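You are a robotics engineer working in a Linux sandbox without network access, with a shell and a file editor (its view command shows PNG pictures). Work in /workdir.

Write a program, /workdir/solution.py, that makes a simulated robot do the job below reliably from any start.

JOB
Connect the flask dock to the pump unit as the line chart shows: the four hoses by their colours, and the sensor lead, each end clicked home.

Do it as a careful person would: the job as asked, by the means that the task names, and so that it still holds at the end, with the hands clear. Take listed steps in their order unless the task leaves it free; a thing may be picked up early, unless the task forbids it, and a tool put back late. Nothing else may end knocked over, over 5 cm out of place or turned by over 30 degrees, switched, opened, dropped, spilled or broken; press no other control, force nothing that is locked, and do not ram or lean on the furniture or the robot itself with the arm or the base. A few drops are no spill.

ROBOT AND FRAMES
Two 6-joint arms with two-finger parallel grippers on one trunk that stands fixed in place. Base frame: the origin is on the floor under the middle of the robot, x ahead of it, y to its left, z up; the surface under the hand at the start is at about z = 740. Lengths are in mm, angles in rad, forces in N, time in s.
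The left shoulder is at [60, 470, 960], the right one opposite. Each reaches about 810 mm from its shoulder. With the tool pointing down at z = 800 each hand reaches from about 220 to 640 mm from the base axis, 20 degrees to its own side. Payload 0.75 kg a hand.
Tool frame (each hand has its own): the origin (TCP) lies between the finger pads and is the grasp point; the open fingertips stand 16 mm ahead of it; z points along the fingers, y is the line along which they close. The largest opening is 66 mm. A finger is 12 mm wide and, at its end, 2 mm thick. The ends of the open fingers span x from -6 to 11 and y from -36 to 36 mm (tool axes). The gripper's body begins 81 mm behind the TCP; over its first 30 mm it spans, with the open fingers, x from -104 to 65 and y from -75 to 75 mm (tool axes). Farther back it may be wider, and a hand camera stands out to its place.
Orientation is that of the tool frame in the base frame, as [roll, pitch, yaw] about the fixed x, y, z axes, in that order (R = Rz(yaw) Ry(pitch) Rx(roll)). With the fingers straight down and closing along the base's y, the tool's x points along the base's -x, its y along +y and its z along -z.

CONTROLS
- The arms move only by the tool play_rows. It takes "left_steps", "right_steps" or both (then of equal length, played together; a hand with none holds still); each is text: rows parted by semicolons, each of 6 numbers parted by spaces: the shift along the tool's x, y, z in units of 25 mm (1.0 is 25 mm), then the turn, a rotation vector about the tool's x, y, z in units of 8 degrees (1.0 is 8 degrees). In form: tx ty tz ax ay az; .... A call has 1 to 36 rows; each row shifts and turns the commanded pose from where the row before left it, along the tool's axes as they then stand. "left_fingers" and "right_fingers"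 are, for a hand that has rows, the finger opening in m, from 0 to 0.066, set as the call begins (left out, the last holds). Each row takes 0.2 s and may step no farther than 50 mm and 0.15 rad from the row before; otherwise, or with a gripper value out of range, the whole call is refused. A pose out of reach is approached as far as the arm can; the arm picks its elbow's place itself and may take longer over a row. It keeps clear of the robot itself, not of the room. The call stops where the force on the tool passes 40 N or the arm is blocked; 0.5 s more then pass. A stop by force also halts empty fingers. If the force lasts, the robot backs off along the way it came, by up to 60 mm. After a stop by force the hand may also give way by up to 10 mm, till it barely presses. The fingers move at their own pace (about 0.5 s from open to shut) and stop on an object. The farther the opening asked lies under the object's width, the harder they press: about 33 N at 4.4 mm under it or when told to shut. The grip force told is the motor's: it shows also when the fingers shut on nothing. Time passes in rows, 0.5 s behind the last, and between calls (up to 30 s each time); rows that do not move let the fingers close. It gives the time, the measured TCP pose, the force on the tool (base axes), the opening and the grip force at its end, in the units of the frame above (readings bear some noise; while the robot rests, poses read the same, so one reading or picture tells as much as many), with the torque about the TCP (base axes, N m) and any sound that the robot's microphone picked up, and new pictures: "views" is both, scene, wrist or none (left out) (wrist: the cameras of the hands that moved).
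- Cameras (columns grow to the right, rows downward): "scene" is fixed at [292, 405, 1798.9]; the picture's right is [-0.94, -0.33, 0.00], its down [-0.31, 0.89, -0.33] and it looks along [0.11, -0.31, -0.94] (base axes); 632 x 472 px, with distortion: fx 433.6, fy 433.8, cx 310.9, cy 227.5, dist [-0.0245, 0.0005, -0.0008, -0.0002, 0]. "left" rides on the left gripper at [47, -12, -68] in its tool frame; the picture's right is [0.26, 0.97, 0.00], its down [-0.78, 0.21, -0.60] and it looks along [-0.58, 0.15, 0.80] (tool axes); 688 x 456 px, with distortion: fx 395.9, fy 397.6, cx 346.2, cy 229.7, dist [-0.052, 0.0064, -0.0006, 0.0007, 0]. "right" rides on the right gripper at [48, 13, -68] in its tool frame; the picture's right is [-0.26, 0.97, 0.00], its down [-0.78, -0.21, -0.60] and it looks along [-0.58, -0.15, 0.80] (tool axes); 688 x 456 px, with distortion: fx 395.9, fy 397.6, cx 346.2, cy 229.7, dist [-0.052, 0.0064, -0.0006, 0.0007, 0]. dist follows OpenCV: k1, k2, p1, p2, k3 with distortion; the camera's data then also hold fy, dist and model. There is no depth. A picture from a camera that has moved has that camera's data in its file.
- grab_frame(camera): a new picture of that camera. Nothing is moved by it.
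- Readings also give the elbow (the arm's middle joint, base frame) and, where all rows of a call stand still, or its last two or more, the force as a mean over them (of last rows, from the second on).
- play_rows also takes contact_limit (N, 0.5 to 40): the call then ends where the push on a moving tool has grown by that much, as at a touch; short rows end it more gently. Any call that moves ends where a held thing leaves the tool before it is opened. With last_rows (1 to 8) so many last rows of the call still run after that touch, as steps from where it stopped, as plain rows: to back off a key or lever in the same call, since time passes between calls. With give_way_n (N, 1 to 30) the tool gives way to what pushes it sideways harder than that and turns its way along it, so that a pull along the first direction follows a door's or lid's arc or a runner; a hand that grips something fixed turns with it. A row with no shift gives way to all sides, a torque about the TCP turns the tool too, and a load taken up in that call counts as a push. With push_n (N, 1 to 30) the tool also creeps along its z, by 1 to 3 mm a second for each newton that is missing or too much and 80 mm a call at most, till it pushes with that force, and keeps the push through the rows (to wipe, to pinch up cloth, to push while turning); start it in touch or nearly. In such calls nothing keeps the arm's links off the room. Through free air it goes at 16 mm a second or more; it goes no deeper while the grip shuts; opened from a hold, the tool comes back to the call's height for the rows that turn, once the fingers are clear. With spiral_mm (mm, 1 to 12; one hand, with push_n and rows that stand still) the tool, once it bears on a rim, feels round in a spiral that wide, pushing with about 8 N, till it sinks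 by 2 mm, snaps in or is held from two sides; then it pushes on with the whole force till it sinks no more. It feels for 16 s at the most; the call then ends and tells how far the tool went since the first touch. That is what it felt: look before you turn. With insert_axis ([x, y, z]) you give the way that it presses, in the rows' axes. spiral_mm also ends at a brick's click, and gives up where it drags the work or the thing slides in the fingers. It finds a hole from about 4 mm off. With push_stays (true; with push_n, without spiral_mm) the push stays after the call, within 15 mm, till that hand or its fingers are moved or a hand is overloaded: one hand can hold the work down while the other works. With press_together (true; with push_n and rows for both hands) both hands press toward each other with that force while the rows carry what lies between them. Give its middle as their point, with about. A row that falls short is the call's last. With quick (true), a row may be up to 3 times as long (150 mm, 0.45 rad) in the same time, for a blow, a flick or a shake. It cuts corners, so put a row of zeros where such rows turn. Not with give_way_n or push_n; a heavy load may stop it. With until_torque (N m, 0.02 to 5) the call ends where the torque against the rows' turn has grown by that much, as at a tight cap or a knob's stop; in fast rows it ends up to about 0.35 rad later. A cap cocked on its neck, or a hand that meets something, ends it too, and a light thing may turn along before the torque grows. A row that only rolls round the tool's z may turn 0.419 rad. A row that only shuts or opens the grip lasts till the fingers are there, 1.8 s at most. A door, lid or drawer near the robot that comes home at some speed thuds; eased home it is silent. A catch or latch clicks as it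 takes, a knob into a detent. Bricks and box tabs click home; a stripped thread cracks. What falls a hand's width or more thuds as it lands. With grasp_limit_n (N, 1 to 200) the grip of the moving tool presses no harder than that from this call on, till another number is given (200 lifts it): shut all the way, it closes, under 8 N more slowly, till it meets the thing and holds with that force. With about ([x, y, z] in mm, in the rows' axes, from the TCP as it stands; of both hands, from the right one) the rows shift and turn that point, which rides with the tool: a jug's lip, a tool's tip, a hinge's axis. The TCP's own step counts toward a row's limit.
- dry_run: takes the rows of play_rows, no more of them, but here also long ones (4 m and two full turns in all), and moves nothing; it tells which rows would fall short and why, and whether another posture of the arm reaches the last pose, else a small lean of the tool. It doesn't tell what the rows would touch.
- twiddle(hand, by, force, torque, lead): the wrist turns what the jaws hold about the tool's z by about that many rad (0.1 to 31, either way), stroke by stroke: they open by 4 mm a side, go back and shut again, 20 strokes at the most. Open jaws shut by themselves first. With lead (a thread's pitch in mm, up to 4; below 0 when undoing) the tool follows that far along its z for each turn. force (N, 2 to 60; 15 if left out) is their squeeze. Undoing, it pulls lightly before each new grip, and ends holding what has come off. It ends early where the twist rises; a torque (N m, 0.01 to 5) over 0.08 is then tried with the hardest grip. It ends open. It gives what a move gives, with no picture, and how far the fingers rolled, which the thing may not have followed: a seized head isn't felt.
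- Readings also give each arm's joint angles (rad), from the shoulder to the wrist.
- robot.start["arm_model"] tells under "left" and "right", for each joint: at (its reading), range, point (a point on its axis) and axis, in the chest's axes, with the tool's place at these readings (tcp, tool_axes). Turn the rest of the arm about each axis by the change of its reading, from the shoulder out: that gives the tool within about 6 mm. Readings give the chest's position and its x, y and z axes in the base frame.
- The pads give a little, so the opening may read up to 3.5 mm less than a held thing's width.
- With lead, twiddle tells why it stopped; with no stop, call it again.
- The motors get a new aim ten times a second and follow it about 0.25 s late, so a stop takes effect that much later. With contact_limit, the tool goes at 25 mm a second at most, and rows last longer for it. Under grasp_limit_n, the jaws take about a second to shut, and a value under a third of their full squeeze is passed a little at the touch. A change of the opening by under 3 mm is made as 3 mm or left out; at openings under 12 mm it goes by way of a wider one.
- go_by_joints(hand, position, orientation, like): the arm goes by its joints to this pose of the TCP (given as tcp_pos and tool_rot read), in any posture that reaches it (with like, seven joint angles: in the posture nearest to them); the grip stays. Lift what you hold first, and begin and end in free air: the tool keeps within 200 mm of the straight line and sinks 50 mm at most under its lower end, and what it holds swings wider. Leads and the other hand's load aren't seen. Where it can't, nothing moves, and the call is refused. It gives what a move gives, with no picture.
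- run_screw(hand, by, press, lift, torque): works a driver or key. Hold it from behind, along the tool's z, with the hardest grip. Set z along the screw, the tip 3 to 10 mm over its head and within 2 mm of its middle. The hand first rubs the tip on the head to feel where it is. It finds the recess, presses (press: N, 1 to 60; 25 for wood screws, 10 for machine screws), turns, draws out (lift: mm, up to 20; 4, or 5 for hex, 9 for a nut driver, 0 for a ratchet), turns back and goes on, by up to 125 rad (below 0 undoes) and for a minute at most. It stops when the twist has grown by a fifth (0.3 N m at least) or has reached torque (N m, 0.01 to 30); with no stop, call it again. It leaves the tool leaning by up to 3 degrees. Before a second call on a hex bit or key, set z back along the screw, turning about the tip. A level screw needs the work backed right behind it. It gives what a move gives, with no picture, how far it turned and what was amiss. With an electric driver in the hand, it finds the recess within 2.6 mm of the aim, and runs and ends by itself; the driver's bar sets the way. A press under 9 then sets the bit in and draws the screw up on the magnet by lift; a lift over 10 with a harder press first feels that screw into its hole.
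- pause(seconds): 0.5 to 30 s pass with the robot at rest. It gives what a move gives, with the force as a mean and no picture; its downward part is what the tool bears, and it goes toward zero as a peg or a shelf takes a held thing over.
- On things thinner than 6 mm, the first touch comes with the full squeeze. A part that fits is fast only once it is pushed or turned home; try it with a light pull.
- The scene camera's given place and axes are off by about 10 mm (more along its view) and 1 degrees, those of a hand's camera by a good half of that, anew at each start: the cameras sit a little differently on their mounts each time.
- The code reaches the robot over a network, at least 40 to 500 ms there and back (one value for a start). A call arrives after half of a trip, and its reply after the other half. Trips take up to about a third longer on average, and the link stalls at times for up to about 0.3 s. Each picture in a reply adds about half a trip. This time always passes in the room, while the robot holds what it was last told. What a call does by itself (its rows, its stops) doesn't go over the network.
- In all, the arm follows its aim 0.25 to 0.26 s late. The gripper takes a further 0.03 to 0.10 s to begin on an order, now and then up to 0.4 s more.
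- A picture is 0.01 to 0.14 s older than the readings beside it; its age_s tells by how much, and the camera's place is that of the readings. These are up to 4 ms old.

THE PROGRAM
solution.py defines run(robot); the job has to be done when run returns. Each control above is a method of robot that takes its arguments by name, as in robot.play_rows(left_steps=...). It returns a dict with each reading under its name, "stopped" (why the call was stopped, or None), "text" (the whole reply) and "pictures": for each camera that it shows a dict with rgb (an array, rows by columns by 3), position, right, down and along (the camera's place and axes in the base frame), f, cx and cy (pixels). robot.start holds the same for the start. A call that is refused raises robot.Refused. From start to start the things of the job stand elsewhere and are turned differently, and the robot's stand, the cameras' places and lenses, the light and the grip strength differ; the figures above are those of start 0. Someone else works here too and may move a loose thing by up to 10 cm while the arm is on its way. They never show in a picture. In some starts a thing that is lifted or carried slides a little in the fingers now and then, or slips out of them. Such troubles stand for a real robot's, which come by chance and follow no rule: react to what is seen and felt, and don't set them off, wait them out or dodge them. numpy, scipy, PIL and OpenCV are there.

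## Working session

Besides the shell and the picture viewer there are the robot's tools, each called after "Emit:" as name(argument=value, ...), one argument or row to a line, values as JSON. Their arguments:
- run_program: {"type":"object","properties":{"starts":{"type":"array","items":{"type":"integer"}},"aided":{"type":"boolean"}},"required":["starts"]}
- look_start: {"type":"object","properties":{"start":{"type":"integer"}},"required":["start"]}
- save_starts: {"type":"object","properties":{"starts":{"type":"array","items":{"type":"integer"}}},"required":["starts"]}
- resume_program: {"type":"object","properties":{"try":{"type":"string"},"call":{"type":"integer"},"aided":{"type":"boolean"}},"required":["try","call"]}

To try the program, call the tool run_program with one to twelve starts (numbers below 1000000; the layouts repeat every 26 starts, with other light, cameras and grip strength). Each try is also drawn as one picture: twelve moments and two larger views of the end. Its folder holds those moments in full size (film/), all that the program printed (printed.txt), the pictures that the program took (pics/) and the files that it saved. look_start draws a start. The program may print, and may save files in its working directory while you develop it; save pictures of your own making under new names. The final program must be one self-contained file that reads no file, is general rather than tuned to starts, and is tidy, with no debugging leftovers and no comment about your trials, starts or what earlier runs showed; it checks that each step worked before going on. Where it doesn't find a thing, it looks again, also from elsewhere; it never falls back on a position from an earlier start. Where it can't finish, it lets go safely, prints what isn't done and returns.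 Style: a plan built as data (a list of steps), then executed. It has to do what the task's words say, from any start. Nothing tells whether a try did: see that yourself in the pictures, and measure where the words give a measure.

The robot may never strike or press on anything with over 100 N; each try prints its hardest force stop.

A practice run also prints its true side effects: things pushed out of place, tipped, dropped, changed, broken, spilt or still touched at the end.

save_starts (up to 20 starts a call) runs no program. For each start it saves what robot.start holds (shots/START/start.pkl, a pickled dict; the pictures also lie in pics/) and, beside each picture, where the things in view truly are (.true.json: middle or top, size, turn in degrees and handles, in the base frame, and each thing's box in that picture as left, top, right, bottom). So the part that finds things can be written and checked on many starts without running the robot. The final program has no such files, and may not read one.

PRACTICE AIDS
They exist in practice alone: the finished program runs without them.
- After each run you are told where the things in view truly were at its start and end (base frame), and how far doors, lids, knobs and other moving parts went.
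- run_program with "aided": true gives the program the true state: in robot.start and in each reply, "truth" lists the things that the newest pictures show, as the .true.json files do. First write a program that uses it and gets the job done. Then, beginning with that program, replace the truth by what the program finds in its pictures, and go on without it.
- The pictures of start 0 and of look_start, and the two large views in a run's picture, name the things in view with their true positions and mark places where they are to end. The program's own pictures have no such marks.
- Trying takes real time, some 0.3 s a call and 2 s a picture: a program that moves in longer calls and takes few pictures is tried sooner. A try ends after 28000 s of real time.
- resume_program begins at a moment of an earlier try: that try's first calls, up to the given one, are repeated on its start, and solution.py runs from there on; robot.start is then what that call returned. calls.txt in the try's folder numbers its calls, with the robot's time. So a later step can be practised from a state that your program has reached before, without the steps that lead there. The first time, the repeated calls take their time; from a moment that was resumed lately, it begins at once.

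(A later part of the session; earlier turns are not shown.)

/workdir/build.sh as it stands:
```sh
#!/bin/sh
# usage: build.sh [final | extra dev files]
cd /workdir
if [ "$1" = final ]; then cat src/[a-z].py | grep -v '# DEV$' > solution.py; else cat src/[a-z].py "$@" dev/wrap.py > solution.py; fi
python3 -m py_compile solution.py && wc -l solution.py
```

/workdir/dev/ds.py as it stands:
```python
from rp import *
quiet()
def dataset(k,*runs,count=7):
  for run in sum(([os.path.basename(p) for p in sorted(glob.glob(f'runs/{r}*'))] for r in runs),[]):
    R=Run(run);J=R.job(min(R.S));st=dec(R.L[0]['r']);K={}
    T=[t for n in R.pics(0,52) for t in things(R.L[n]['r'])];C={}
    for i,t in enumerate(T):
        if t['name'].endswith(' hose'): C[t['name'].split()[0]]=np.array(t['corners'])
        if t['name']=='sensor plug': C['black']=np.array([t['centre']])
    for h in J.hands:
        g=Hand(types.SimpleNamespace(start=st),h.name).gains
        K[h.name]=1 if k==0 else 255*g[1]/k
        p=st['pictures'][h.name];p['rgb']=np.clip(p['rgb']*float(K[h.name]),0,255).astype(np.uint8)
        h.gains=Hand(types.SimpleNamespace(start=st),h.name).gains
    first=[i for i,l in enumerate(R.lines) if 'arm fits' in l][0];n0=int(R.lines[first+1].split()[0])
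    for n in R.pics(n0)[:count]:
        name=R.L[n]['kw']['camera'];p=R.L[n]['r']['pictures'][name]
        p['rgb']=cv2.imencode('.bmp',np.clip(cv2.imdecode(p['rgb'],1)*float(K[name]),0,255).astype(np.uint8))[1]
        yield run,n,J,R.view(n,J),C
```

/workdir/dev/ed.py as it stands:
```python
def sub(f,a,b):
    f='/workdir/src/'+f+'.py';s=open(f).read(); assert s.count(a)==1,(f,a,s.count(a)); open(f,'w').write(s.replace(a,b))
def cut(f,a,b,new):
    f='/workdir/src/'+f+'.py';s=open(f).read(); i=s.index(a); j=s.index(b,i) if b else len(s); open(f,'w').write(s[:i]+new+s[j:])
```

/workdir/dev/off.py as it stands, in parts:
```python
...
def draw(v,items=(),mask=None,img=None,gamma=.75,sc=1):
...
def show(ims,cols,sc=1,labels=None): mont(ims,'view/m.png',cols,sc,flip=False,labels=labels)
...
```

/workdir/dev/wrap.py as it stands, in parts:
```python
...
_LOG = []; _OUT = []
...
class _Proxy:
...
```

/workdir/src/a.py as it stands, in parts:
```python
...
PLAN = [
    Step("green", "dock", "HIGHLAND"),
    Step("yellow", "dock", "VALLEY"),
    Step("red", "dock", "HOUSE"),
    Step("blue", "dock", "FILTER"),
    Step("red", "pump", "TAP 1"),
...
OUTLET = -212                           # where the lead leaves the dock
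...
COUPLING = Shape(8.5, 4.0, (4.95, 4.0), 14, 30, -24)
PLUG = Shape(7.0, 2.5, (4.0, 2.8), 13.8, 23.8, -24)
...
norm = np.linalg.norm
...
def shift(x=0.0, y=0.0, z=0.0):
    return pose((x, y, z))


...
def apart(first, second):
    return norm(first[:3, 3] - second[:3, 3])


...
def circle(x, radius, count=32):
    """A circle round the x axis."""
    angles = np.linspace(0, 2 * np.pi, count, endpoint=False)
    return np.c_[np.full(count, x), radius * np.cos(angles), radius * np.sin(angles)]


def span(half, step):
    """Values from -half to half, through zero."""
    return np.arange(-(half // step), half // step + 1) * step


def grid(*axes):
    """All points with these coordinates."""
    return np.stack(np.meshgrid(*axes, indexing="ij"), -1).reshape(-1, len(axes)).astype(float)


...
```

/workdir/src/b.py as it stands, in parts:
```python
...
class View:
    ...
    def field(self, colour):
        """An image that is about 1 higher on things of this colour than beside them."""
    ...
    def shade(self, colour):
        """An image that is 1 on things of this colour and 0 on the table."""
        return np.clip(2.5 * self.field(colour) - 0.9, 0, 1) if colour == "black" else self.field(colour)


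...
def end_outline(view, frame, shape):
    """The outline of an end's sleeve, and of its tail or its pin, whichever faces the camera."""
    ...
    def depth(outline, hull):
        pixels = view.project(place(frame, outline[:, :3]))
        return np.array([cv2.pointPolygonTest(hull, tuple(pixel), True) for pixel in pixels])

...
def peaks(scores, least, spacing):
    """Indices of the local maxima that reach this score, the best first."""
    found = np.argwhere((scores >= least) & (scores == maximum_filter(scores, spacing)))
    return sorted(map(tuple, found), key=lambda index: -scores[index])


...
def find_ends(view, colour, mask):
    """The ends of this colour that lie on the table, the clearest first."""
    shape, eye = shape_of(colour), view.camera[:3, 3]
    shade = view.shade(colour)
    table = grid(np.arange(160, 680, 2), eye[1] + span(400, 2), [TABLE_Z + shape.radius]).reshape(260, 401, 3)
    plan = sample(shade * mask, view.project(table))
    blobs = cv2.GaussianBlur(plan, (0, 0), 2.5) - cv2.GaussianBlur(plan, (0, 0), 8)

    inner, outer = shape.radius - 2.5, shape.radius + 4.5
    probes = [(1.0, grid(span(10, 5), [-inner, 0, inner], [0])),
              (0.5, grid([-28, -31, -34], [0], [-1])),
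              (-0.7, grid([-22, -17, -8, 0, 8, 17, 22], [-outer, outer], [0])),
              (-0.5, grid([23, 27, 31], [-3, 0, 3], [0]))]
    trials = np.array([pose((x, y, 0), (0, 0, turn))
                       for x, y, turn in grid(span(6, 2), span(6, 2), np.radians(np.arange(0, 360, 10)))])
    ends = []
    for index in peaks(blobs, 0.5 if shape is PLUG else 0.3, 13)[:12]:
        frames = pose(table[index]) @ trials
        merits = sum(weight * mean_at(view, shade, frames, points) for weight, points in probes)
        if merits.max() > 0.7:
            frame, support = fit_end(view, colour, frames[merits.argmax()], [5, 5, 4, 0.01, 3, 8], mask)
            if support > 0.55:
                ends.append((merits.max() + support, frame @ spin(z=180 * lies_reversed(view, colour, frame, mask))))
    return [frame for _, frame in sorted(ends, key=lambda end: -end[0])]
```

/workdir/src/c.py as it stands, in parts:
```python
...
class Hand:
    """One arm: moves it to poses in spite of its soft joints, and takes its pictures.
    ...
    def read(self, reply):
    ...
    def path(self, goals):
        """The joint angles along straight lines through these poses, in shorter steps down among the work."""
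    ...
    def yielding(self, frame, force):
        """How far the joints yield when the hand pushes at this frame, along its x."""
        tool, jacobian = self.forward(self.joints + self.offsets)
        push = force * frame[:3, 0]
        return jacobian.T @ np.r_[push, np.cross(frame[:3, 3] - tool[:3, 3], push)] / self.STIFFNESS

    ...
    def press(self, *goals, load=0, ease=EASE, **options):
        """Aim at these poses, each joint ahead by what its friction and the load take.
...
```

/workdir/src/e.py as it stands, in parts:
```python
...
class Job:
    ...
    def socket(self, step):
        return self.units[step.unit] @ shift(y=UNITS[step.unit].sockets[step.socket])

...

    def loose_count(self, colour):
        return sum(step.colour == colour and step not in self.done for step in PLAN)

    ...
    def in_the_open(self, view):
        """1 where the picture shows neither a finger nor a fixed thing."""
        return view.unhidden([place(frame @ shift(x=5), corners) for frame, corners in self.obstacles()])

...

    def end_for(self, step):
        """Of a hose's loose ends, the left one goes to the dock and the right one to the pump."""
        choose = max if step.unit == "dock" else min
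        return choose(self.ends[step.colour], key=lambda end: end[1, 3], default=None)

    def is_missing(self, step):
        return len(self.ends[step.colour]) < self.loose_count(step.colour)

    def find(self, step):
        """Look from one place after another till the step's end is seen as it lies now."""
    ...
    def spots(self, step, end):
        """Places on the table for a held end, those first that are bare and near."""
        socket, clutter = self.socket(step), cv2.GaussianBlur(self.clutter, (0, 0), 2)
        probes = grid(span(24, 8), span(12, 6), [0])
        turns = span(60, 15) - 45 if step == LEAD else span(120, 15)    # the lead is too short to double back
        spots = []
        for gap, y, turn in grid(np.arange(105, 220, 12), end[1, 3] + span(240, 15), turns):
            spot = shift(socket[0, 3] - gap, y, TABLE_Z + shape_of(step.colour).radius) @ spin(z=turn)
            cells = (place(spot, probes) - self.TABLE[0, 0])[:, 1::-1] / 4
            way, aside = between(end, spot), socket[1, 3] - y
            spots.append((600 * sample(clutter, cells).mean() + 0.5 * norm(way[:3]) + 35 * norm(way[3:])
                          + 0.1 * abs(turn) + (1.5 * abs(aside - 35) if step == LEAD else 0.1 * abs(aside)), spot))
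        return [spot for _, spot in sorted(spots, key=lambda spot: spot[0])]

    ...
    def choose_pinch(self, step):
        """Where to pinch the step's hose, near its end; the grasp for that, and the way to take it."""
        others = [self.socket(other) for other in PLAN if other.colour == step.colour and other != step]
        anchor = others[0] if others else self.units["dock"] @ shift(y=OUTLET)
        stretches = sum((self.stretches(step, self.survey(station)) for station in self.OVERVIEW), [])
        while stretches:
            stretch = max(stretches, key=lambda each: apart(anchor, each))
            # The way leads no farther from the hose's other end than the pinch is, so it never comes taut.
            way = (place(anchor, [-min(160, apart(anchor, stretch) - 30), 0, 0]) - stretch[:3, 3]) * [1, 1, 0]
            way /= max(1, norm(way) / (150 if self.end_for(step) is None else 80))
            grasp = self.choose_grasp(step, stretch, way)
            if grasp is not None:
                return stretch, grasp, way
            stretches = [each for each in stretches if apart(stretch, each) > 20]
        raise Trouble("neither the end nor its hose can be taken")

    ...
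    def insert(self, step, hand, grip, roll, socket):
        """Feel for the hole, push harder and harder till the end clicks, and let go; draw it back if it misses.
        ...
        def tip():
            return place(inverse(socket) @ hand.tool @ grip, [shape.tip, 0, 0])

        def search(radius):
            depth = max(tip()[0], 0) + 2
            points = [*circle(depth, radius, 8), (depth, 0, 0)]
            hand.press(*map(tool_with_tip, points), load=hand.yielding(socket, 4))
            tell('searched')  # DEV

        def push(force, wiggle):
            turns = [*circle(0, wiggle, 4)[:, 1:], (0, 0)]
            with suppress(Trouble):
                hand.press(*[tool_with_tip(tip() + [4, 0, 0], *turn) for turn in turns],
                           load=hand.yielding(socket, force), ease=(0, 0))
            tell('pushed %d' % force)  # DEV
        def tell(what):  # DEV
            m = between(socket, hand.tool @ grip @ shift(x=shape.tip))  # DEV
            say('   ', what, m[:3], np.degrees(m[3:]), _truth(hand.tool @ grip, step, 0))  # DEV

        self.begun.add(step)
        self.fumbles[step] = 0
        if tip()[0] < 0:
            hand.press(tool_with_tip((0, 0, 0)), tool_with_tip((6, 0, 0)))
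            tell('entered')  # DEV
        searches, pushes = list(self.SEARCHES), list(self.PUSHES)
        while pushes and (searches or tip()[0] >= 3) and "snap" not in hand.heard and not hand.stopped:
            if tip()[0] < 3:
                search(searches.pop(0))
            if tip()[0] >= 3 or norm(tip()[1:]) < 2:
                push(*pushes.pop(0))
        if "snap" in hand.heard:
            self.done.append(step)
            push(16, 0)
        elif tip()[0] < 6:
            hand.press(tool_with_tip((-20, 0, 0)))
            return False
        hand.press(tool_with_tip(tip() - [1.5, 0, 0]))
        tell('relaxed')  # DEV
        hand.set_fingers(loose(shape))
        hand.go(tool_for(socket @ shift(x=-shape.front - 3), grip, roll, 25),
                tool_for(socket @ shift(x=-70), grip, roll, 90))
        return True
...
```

View /workdir/view/m.png

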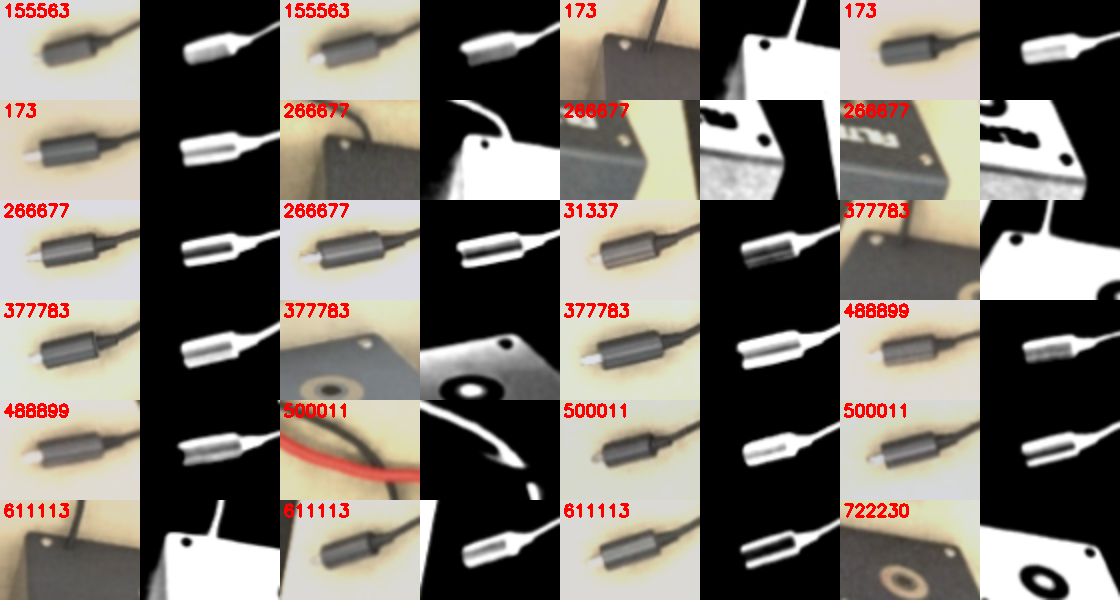

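```bash
cd /workdir && cat > dev/t5.py <<'E'
from ed import *
sub('b','0.5 if shape is PLUG else 0.3, 13','0.3, 13')
sub('b','''            if support > 0.55:
                ends.append''','''            if support > max(0.55, (1.1 if shape is PLUG else 0.95) - blobs[index]):
                ends.append''')
sub('b','np.clip(2.5 * self.field(colour) - 0.9, 0, 1)','np.clip(3 * self.field(colour) - 1.05, 0, 1)')
E
python3 dev/t5.py; (time python3 dev/fe.py src 0 039 038; python3 dev/fe.py src 170 039 ) 2>&1 | grep -v -e user -e sys -e '^$' & (python3 dev/fe.py src 0 037 032;  python3 dev/fe.py src 150 039); wait
```

```text
src 0.0 {'green': 138, 'blue': 98, 'yellow': 128, 'red': 100, 'black': 53} false {}
src 150.0 {'red': 46, 'green': 67, 'blue': 22, 'yellow': 56, 'black': 19} false {}
src 0.0 {'red': 104, 'green': 139, 'blue': 95, 'yellow': 117, 'black': 50} false {}
real	4m11.639s
false 039_start999983 41 red [486. 330. 750.] 100
src 170.0 {'red': 50, 'green': 67, 'blue': 44, 'yellow': 58, 'black': 22} false {'red': 1}
```

```bash
cd /workdir && cat > dev/t5.py <<'E'
from ed import *
sub('b','''    ends = []
    for index in peaks(blobs, 0.3, 13)[:12]:''','''    ends, faintest = [], 0.4 if shape is PLUG else 0.28
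    for index in peaks(blobs, faintest, 13)[:12]:''')
sub('b','''support > max(0.55, (1.1 if shape is PLUG else 0.95) - blobs[index]):''','''support > max(0.55, 0.68 + faintest - blobs[index]):     # a faint blob needs a clearer outline''')
E
python3 dev/t5.py; cat > dev/t7.py <<'E'
from ds import *
for run,n,J,v,C in dataset(170,'039_start999983'):
    if n==41:
        E=find_ends(v,'red',J.in_the_open(v));print(C,[e[:3,3] for e in E])
        show([draw(v,[(e,end_outline(v,e,COUPLING)) for e in E]),draw(v,img=v.shade('red'))],2,.9)
E
python3 dev/t7.py
```

```text
{'red': array([[ 479.,  348.,  751.],
       [ 491., -196.,  749.],
       [ 491., -196.,  749.],
       [ 479.,  348.,  751.]]), 'green': array([[ 276.,  243.,  748.],
       [ 360., -292.,  749.],
       [ 360., -292.,  749.],
       [ 276.,  243.,  748.]]), 'blue': array([[ 400., -174.,  748.],
       [ 400., -174.,  748.],
       [ 506.,  360.,  748.],
       [ 506.,  360.,  748.]]), 'yellow': array([[ 241., -178.,  748.],
       [ 241., -178.,  748.],
       [ 387.,  323.,  748.],
       [ 387.,  323.,  748.]]), 'black': array([[ 423., -344.,  747.]])} [array([474.5, 367. , 748.6])]
```

View /workdir/view/m.png

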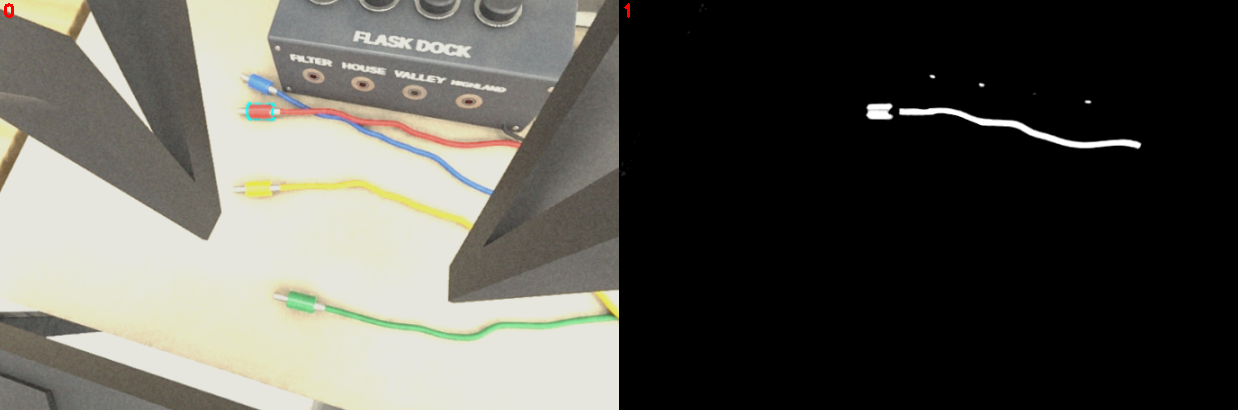

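```bash
cd /workdir && cat > dev/t5.py <<'E'
from ed import *
cut('e','    def end_for','    def is_missing','''    def end_for(self, step):
        """Of a hose's loose ends, the left one goes to the dock and the right one to the pump."""
        side = 1 if step.unit == "dock" else -1
        end = max(self.ends[step.colour], key=lambda end: side * end[1, 3], default=None)
        if end is not None and self.is_missing(step) and apart(end, self.anchor(step)) < apart(end, self.socket(step)):
            return None
        return end

''')
sub('e','''    def loose_count(self, colour):''','''    def anchor(self, step):
        """Where the other end of the step's hose belongs."""
        others = [self.socket(other) for other in PLAN if other.colour == step.colour and other != step]
        return others[0] if others else self.units["dock"] @ shift(y=OUTLET)

    def loose_count(self, colour):''')
sub('e','''        others = [self.socket(other) for other in PLAN if other.colour == step.colour and other != step]
        anchor = others[0] if others else self.units["dock"] @ shift(y=OUTLET)
        stretches =''','''        anchor = self.anchor(step)
        stretches =''')
sub('e','''        spots = []
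        for gap, y, turn in grid(np.arange(105, 220, 12), end[1, 3] + span(240, 15), turns):''','''        ys = np.arange(self.units["pump"][1, 3] - 350, self.units["dock"][1, 3] + 130, 15)
        spots = []
        for gap, y, turn in grid(np.arange(105, 220, 12), ys, turns):''')
cut('e','        def search(radius):','        def push(force','''        def depth():
            return tip()[0] if norm(tip()[1:]) < 4 else 0

        def search(centre, radius):
            centre = np.r_[max(depth(), 0) + 2, centre]
            hand.press(*map(tool_with_tip, [*centre + circle(0, radius, 8), centre]), load=hand.yielding(socket, 4))
            tell('searched')  # DEV

''')
cut('e','        searches, pushes = list','        if "snap" in hand.heard:','''        centre = np.zeros(2)
        for radius in self.SEARCHES:
            if depth() < 3 and not is_over():
                centre = np.clip(centre - 0.6 * tip()[1:], -4, 4)   # friction holds the tip back from where it is sent
                search(centre, radius)
            if depth() < 3 and norm(tip()[1:]) < 1.5 and not is_over():
                push(10, 0)
        for force, wiggle in self.PUSHES:
            if depth() >= 3 and not is_over():
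                push(force, wiggle)
''')
sub('e','''        def tell(what):  # DEV''','''
        def is_over():
            return "snap" in hand.heard or hand.stopped
        def tell(what):  # DEV''')
sub('e','        elif tip()[0] < 6:','        elif depth() < 6:')
E
python3 dev/t5.py; sed -n '/def insert(self/,/def plug_in/p' src/e.py; cat dev/wrap.py dev/short.py
```

```text
    def insert(self, step, hand, grip, roll, socket):
        """Feel for the hole, push harder and harder till the end clicks, and let go; draw it back if it misses.
        Returns whether the end is left in the socket."""
        shape = shape_of(step.colour)

        def tool_with_tip(at, pitch=0, yaw=0):
            return tool_for(socket @ pose(at) @ spin(y=pitch, z=yaw) @ shift(x=-shape.tip), grip, roll)

        def tip():
            return place(inverse(socket) @ hand.tool @ grip, [shape.tip, 0, 0])

        def depth():
            return tip()[0] if norm(tip()[1:]) < 4 else 0

        def search(centre, radius):
            centre = np.r_[max(depth(), 0) + 2, centre]
            hand.press(*map(tool_with_tip, [*centre + circle(0, radius, 8), centre]), load=hand.yielding(socket, 4))
            tell('searched')  # DEV

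        def push(force, wiggle):
            turns = [*circle(0, wiggle, 4)[:, 1:], (0, 0)]
            with suppress(Trouble):
                hand.press(*[tool_with_tip(tip() + [4, 0, 0], *turn) for turn in turns],
                           load=hand.yielding(socket, force), ease=(0, 0))
            tell('pushed %d' % force)  # DEV

        def is_over():
            return "snap" in hand.heard or hand.stopped
        def tell(what):  # DEV
            m = between(socket, hand.tool @ grip @ shift(x=shape.tip))  # DEV
            say('   ', what, m[:3], np.degrees(m[3:]), _truth(hand.tool @ grip, step, 0))  # DEV

        self.begun.add(step)
        self.fumbles[step] = 0
        if tip()[0] < 0:
            hand.press(tool_with_tip((0, 0, 0)), tool_with_tip((6, 0, 0)))
            tell('entered')  # DEV
        centre = np.zeros(2)
        for radius in self.SEARCHES:
            if depth() < 3 and not is_over():
                centre = np.clip(centre - 0.6 * tip()[1:], -4, 4)   # friction holds the tip back from where it is sent
                search(centre, radius)
            if depth() < 3 and norm(tip()[1:]) < 1.5 and not is_over():
                push(10, 0)
        for force, wiggle in self.PUSHES:
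            if depth() >= 3 and not is_over():
                push(force, wiggle)
        if "snap" in hand.heard:
            self.done.append(step)
            push(16, 0)
        elif depth() < 6:
            hand.press(tool_with_tip((-20, 0, 0)))
            return False
        hand.press(tool_with_tip(tip() - [1.5, 0, 0]))
        tell('relaxed')  # DEV
        hand.set_fingers(loose(shape))
        hand.go(tool_for(socket @ shift(x=-shape.front - 3), grip, roll, 25),
                tool_for(socket @ shift(x=-70), grip, roll, 90))
        return True

    def plug_in(self, step, hand, grip, roll, sighted):


# ---- development logging
import pickle as _pk, traceback as _tb, time as _tm
_LOG = []; _OUT = []
np.set_printoptions(precision=1, suppress=True, linewidth=220)
def say(*a): _OUT.append(' '.join(str(x) for x in a))
def _grip(g):
    c = place(inverse(g), finger(0, 1)[0, 0])
    return 'at %s lean %.1f yaw %.1f corner %.1f %.1f' % (g[:3, 3], np.degrees(np.arctan2(g[2, 0], -g[0, 0])), np.degrees(g[1, 0]), c[0], c[2])
_ANC = None
def _truth(end, step=None, gap=0):
    T = _P.truth
    if not T: return ''
    T = [t for t in (T['things'] if isinstance(T, dict) else T) if t['name'] in ('hose coupling', 'sensor plug')]
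    if not T: return ''
    t = min(T, key=lambda t: norm(np.array(t['centre']) - end[:3, 3]))
    return 'TRUE %s tilt %s' % (np.array(t['centre']).astype(int).tolist(), t.get('tilt'))
class _Stop(BaseException): pass
class _Proxy:
    def __init__(s, robot): s._r = robot; s.start = robot.start; s.Refused = robot.Refused; s.n = _N0; s.truth = None
    def __getattr__(s, name):
        f = getattr(s._r, name)
        def call(**kw):
            s.n += 1
            if s.n > _N0 + globals().get('_MAXN', 900): raise _Stop()
            r = f(**kw)
            d = {k: v for k, v in r.items() if k != 'pictures'}
            d['pictures'] = {k: dict(p, rgb=cv2.imencode('.jpg', p['rgb'], [cv2.IMWRITE_JPEG_QUALITY, 93, cv2.IMWRITE_JPEG_SAMPLING_FACTOR, cv2.IMWRITE_JPEG_SAMPLING_FACTOR_444])[1]) for k, p in r.get('pictures', {}).items()}
            if 'truth' in r: s.truth = r['truth']
            who = [x.name for x in _tb.extract_stack()[:-1] if x.name not in ('play', 'call', '<module>', 'run', '_run', 'wrapped', '<listcomp>', '_run_code', '_run_module_as_main', 'go', 'attempt', '_attempt2', 'guarded')][-2:]
            _LOG.append(dict(n=s.n, call=name, kw=kw, r=d, who=who))
            h = 'left' if any(k.startswith('left') for k in kw) or 'left' in kw.values() else 'right'
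            if name == 'dry_run': say(s.n, 'dry', h[0], r['text'][:110].replace('\n', ' '))
            elif name == 'grab_frame': say(s.n, 'PIC', h[0], '/'.join(who))
            else: say(s.n, '/'.join(who), h[0], 't%.0f' % r['clock'], np.array(r[h + '_tcp_pos']), 'F', np.round(r[h + '_ft_force']).astype(int), 'op', r[h + '_opening'], r.get('heard', ''), (r['stopped'] or '')[:150], *[v for k, v in r.items() if 'first touch' in k])
            return r
        return call
import copy as _cp
_STATES = {}
def _dump(job):
    d = {k: v for k, v in vars(job).items() if k not in ('robot', 'hands', 'busy', 'done', 'begun', 'attempts', 'fumbles', 'setbacks')}
    d['done'] = [tuple(x) for x in job.done]; d['busy'] = job.hands.index(job.busy) if job.busy else None
    d['begun'] = [tuple(x) for x in job.begun]; d['attempts'] = {tuple(k): v for k, v in job.attempts.items()}
    d['hands'] = [{k: v for k, v in vars(h).items() if k != 'robot'} for h in job.hands]
    _STATES[_P.n] = _pk.dumps(d)
_attempt = Job.attempt
def _attempt2(self, step):
    _dump(self); say('   checkpoint', _P.n); return _attempt(self, step)
Job.attempt = _attempt2
_N0 = globals().get('_N0', 0)
if _N0:
    import base64 as _b64, zlib as _zl
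    def _init(self, robot):
        d = _pk.loads(_zl.decompress(_b64.b64decode(_STATE))); self.robot = robot; self.hands = []
        for hd in d.pop('hands'):
            h = Hand.__new__(Hand); vars(h).update(hd); h.robot = robot; self.hands.append(h)
        vars(self).update(d); self.done = [Step(*x) for x in self.done]; self.begun = {Step(*x) for x in self.begun}; self.attempts = Counter({Step(*k): v for k, v in self.attempts.items()})
        self.fumbles = Counter(); self.setbacks = Counter(); self.fresh = []
        self.busy = None if self.busy is None else self.hands[self.busy]
    Job.__init__ = _init; Job.prepare = lambda self: None
_run = run
def run(robot):
    p = _Proxy(robot); globals()['_P'] = p
    st = dict(robot.start); st['pictures'] = {k: dict(q, rgb=cv2.imencode('.png', q['rgb'])[1]) for k, q in st.get('pictures', {}).items()}
    _LOG.append(dict(n=0, call='start', kw={}, r=st, who=[]))
    try: _run(p)
    except _Stop: say('CUT OFF'); print('CUT OFF')
    except BaseException:
        say(_tb.format_exc()); raise
    finally:
        _pk.dump(_LOG, open('log.pkl', 'wb')); _pk.dump(_STATES, open('states.pkl', 'wb')); open('out.txt', 'w').write('\n'.join(_OUT) + '\n')
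_MAXN = 850
```

```bash
cd /workdir && python3 - <<'E'
import sys;sys.path.insert(0,'dev');sys.argv=sys.argv[:1]
from t3 import *
L=sorted([(round(float(np.hypot(*t[1:])),1),i['run'],i['n'],w,t.tolist()) for i in ins for w,t in i['seq'] if t[0]>=3 and w!='relaxed'],reverse=True)
for l in L[:14]: print(l)
E
```

```text
(8.4, '039_start377783', '98', 'pushed 27', [10.2, -0.3, -8.4])
(7.7, '039_start377783', '98', 'pushed 30', [13.3, 0.3, -7.7])
(5.3, '039_start173', '407', 'pushed 27', [9.2, -1.2, -5.2])
(4.6, '039_start377783', '98', 'pushed 23', [4.4, -0.3, -4.6])
(3.6, '039_start377783', '606', 'pushed 16', [17.9, 0.5, -3.6])
(3.4, '038_start160', '261', 'pushed 20', [19.0, -1.1, -3.2])
(3.1, '039_start500011', '156', 'pushed 27', [22.3, -0.0, 3.1])
(3.1, '038_start160', '261', 'pushed 23', [18.9, -1.2, -2.9])
(3.1, '038_start158', '293', 'pushed 20', [18.6, -0.1, -3.1])
(3.1, '037_start139', '285', 'pushed 20', [19.0, -0.2, -3.1])
(2.9, '039_start155563', '251', 'pushed 16', [18.6, -0.7, -2.8])
(2.9, '038_start160', '386', 'pushed 20', [18.4, -0.5, -2.9])
(2.8, '039_start377783', '606', 'pushed 23', [17.1, 0.7, -2.7])
(2.8, '039_start155563', '251', 'pushed 23', [18.6, -0.9, -2.6])
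```

```bash
cd /workdir && cat > dev/t5.py <<'E'
from ed import *
sub('e','return tip()[0] if norm(tip()[1:]) < 4 else 0','return tip()[0] if norm(tip()[1:]) < 4.5 else 0')
E
python3 dev/t5.py
python3 - <<'E'
s=open('/workdir/dev/wrap.py').read()
s=s.replace("""            r = f(**kw)
""","""            r = f(**kw)
            _expose(r)
""")
s=s.replace("class _Stop(","""_K = {}
def _expose(r):
    for k, p in r.get('pictures', {}).items():
        if k in _K: p['rgb'] = np.clip(p['rgb'] * _K[k], 0, 255).astype(np.uint8)
_play = Hand.play
def play(self, aims, *a, **k):
    before = self.joints; _play(self, aims, *a, **k); _LOG[-1]['arm'] = dict(name=self.name, before=before, aims=np.array(aims), after=self.joints, sag=self.sag)
Hand.play = play
class _Stop(""")
s=s.replace("""    p = _Proxy(robot); globals""","""    _K.clear()
    if globals().get('_EXPO'):
        for n in ('left', 'right'): _K[n] = float(255 * Hand(robot, n).gains[1] / _EXPO(robot, n))
        print('exposure', _K); _expose(robot.start)
    p = _Proxy(robot); globals""")
open('/workdir/dev/wrap.py','w').write(s)
open('/workdir/dev/expo.py','w').write("\n_EXPO = lambda robot, n: 410 if int(robot.start['left_tcp_pos'][0]) % 4 == 0 else 180\n")
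E
./build.sh dev/short.py
```

```text
1507 solution.py
```

Emit:
run_program(
  starts=[31337,377783,173],
  aided=true,
)

```text
start 31337: the program ran to its end; ended at 827 s after 454 calls; force stops 0; side effects: none; picture: runs/040_start31337/film.png
truly, at the start (base frame, mm): red hose middle [395.0, -46.0, 743.0]; hose coupling middle [420.0, 250.0, 748.0], turned -4.0 degrees; hose coupling middle [342.0, -338.0, 748.0], turned -13.0 degrees; green hose middle [242.0, -15.0, 743.0]; hose coupling middle [223.0, 281.0, 748.0], turned -174.0 degrees; hose coupling middle [261.0, -312.0, 748.0], turned -8.0 degrees; blue hose middle [442.0, 61.0, 743.0]; hose coupling middle [471.0, 357.0, 748.0], turned 176.0 degrees; hose coupling middle [412.0, -234.0, 748.0], turned -171.0 degrees; yellow hose middle [286.0, 77.0, 743.0]; hose coupling middle [302.0, 374.0, 748.0], turned -180.0 degrees; hose coupling middle [272.0, -219.0, 748.0], turned -4.0 degrees; sensor lead middle [449.0, -74.0, 743.0]; sensor plug middle [427.0, -306.0, 747.0], turned -178.0 degrees; line chart middle [767.0, 25.0, 918.0], turned -90.0 degrees
truly, at the end (base frame, mm): red hose middle [369.0, 136.0, 762.0]; hose coupling middle [499.0, 255.0, 785.0], turned 90.0 degrees; green hose middle [351.0, 42.0, 761.0]; hose coupling middle [499.0, -60.0, 785.0], turned -93.0 degrees; blue hose middle [388.0, 102.0, 761.0]; hose coupling middle [499.0, 310.0, 785.0], turned 89.0 degrees; yellow hose middle [372.0, 16.0, 761.0]; hose coupling middle [499.0, 200.0, 785.0], turned -88.0 degrees; sensor lead middle [432.0, -64.0, 751.0]; sensor plug middle [496.0, -228.0, 785.0], turned 91.0 degrees
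red to HOUSE: the left hand stopped in row 7 (left hand): the held thing left the tool; the commanded pose is now the measured one
green to TAP 2: the right hand stopped in row 9 (right hand): the held thing left the tool; the commanded pose is now the measured one

start 377783: the program ran to its end; ended at 911 s after 418 calls; force stops 0; side effects: none; picture: runs/040_start377783/film.png
truly, at the start (base frame, mm): red hose middle [304.0, 16.0, 743.0]; hose coupling middle [332.0, 311.0, 748.0], turned -6.0 degrees; hose coupling middle [277.0, -280.0, 748.0], turned -8.0 degrees; green hose middle [274.0, 233.0, 743.0]; hose coupling middle [283.0, 529.0, 748.0], turned -179.0 degrees; hose coupling middle [265.0, -64.0, 748.0], turned -14.0 degrees; blue hose middle [439.0, 180.0, 745.0]; hose coupling middle [353.0, 463.0, 748.0], turned -158.0 degrees; hose coupling middle [484.0, -113.0, 748.0], turned 3.0 degrees; yellow hose middle [394.0, 149.0, 745.0]; hose coupling middle [429.0, 444.0, 748.0], turned -16.0 degrees; hose coupling middle [377.0, -147.0, 748.0], turned 179.0 degrees; sensor lead middle [413.0, 14.0, 746.0]; sensor plug middle [438.0, -156.0, 747.0], turned -179.0 degrees
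truly, at the end (base frame, mm): red hose middle [358.0, 147.0, 761.0]; hose coupling middle [499.0, 305.0, 785.0], turned -75.0 degrees; hose coupling middle [499.0, 45.0, 785.0], turned -92.0 degrees; green hose middle [351.0, 86.0, 763.0]; hose coupling middle [499.0, 195.0, 785.0], turned -87.0 degrees; hose coupling middle [499.0, -10.0, 785.0], turned 107.0 degrees; blue hose middle [387.0, 145.0, 762.0]; hose coupling middle [499.0, 360.0, 785.0], turned -88.0 degrees; hose coupling middle [499.0, -65.0, 785.0], turned -93.0 degrees; yellow hose middle [382.0, 87.0, 763.0]; hose coupling middle [499.0, 250.0, 785.0], turned 89.0 degrees; hose coupling middle [499.0, -120.0, 785.0], turned -90.0 degrees; sensor lead middle [441.0, -18.0, 752.0]; sensor plug middle [496.0, -178.0, 785.0], turned -90.0 degrees

start 173: the program ran to its end; ended at 858 s after 404 calls; force stops 0; side effects: none; picture: runs/040_start173/film.png
truly, at the start (base frame, mm): red hose middle [429.0, 194.0, 744.0]; hose coupling middle [444.0, 487.0, 748.0], turned 179.0 degrees; hose coupling middle [493.0, -91.0, 749.0], turned -9.0 degrees; green hose middle [310.0, 201.0, 743.0]; hose coupling middle [298.0, 497.0, 748.0], turned -175.0 degrees; hose coupling middle [323.0, -96.0, 748.0], turned -14.0 degrees; blue hose middle [371.0, 24.0, 743.0]; hose coupling middle [393.0, 320.0, 748.0], turned 177.0 degrees; hose coupling middle [349.0, -272.0, 748.0], turned -20.0 degrees; yellow hose middle [256.0, 49.0, 743.0]; hose coupling middle [226.0, 344.0, 748.0], turned -171.0 degrees; hose coupling middle [286.0, -247.0, 748.0], turned 4.0 degrees; sensor lead middle [453.0, -7.0, 743.0]; sensor plug middle [419.0, -228.0, 747.0], turned 177.0 degrees
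truly, at the end (base frame, mm): red hose middle [355.0, 179.0, 759.0]; hose coupling middle [499.0, 305.0, 785.0], turned -85.0 degrees; hose coupling middle [499.0, 45.0, 785.0], turned -115.0 degrees; green hose middle [351.0, 89.0, 761.0]; hose coupling middle [499.0, 195.0, 785.0], turned -88.0 degrees; hose coupling middle [499.0, -10.0, 785.0], turned -104.0 degrees; blue hose middle [388.0, 146.0, 764.0]; hose coupling middle [499.0, 360.0, 785.0], turned -85.0 degrees; hose coupling middle [499.0, -65.0, 785.0], turned -92.0 degrees; yellow hose middle [371.0, 68.0, 768.0]; hose coupling middle [499.0, 250.0, 785.0], turned -81.0 degrees; hose coupling middle [499.0, -120.0, 785.0], turned -91.0 degrees; sensor lead middle [436.0, -5.0, 753.0]; sensor plug middle [496.0, -178.0, 785.0], turned -53.0 degrees
```

```bash
cd /workdir && ./sv 040; python3 dev/t3.py 040 | cut -c1-200; ./build.sh dev/short.py dev/expo.py
```

```text
040_start173 -1.1:496 -2.:499 -2.1:499 -2.:499 -1.9:499 -2.2:499 -1.9:499 -2.1:499 -2.1:499  att 10 high 0 snaps 9
040_start31337 -1.2:496 -1.8:499 -1.8:499 -2.1:499 -1.5:499 -2.2:499 -2.2:499 -2.4:499 -2.4:499  att 13 high 0 snaps 9
040_start377783 -1.5:496 -1.6:499 -2.1:499 -2.:499 -2.3:499 -2.5:499 -2.2:499 -2.4:499 -2.2:499  att 12 high 0 snaps 9
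l -30 100 2 direct 2 miss [-3.8 -0.2 -0.4] entered(missed) 0.0
l 100 260 7 direct 6 miss [-3.9  0.2  0.4] entered(missed) [ 2.  -0.5 -0.9]
l 260 600 5 direct 5 miss [-3.8  0.6  0.2] entered(missed) 0.0
r -400 -150 4 direct 1 miss [-4.  -0.3  0.2] entered(missed) [ 2.6  0.9 -0.6]
r -150 -30 6 direct 5 miss [-3.8 -0.1  0.2] entered(missed) [ 2.3  0.2 -0.9]
r -30 100 3 direct 1 miss [-4.  -0.1 -0.6] entered(missed) [0.8 3.5 0.6]
040 173 84 r 45 [-3.6  0.5 -0.1] | e(0.6 3.9 0.8) s(1.0 1.2 2.0) s(4.0 -0.6 -0.5) p12(8.9 -1.2 -0.1) p18(14.4 -1.0 -1.2)
040 173 222 r -10 [-3.8 -1.  -0.6] | e(0.9 3.0 0.4) s(1.3 -0.5 0.6) p10(5.7 -1.3 -0.9) p12(10.4 -1.4 -1.0) p18(14.5 -1.3 -1.2)
040 173 367 r -177.5 [-3.8 -0.9  0.7] | e(2.7 0.8 0.0) s(3.2 -0.3 -0.3) p12(5.5 -0.4 -1.4) p18(11.2 -0.7 -0.3) p16(11.7 -0.6 -0.9)
040 31337 417 r -227.5 [-4.2 -0.5  0.1] | e(2.6 0.9 -1.0) s(3.6 -0.0 -0.9) p12(6.3 0.1 -1.2) p18(10.2 0.1 -0.3) p16(10.4 0.3 -0.7)
040 377783 274 l 250 [-3.3 -0.   0.1] | e(2.0 -0.5 -0.9) s(5.1 -0.1 0.1) p12(9.8 0.3 -0.1) p18(14.1 0.8 -0.7) p23(17.7 0.9 -1.6)
040 377783 306 r -120 [-3.9  0.5  0.4] | e(2.3 0.2 -0.9) s(4.2 -0.3 -0.6) p12(8.5 -0.3 -0.5) p18(12.8 0.1 -0.5) p23(17.6 0.1 -0.6)
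040 377783 381 r -177.5 [-3.7  0.6  0.3] | e(2.5 0.9 -0.7) s(3.5 0.2 -0.9) p12(6.2 -0.1 -1.3) p18(10.3 0.1 -1.2) p16(10.6 0.4 -1.8)
1509 solution.py
```

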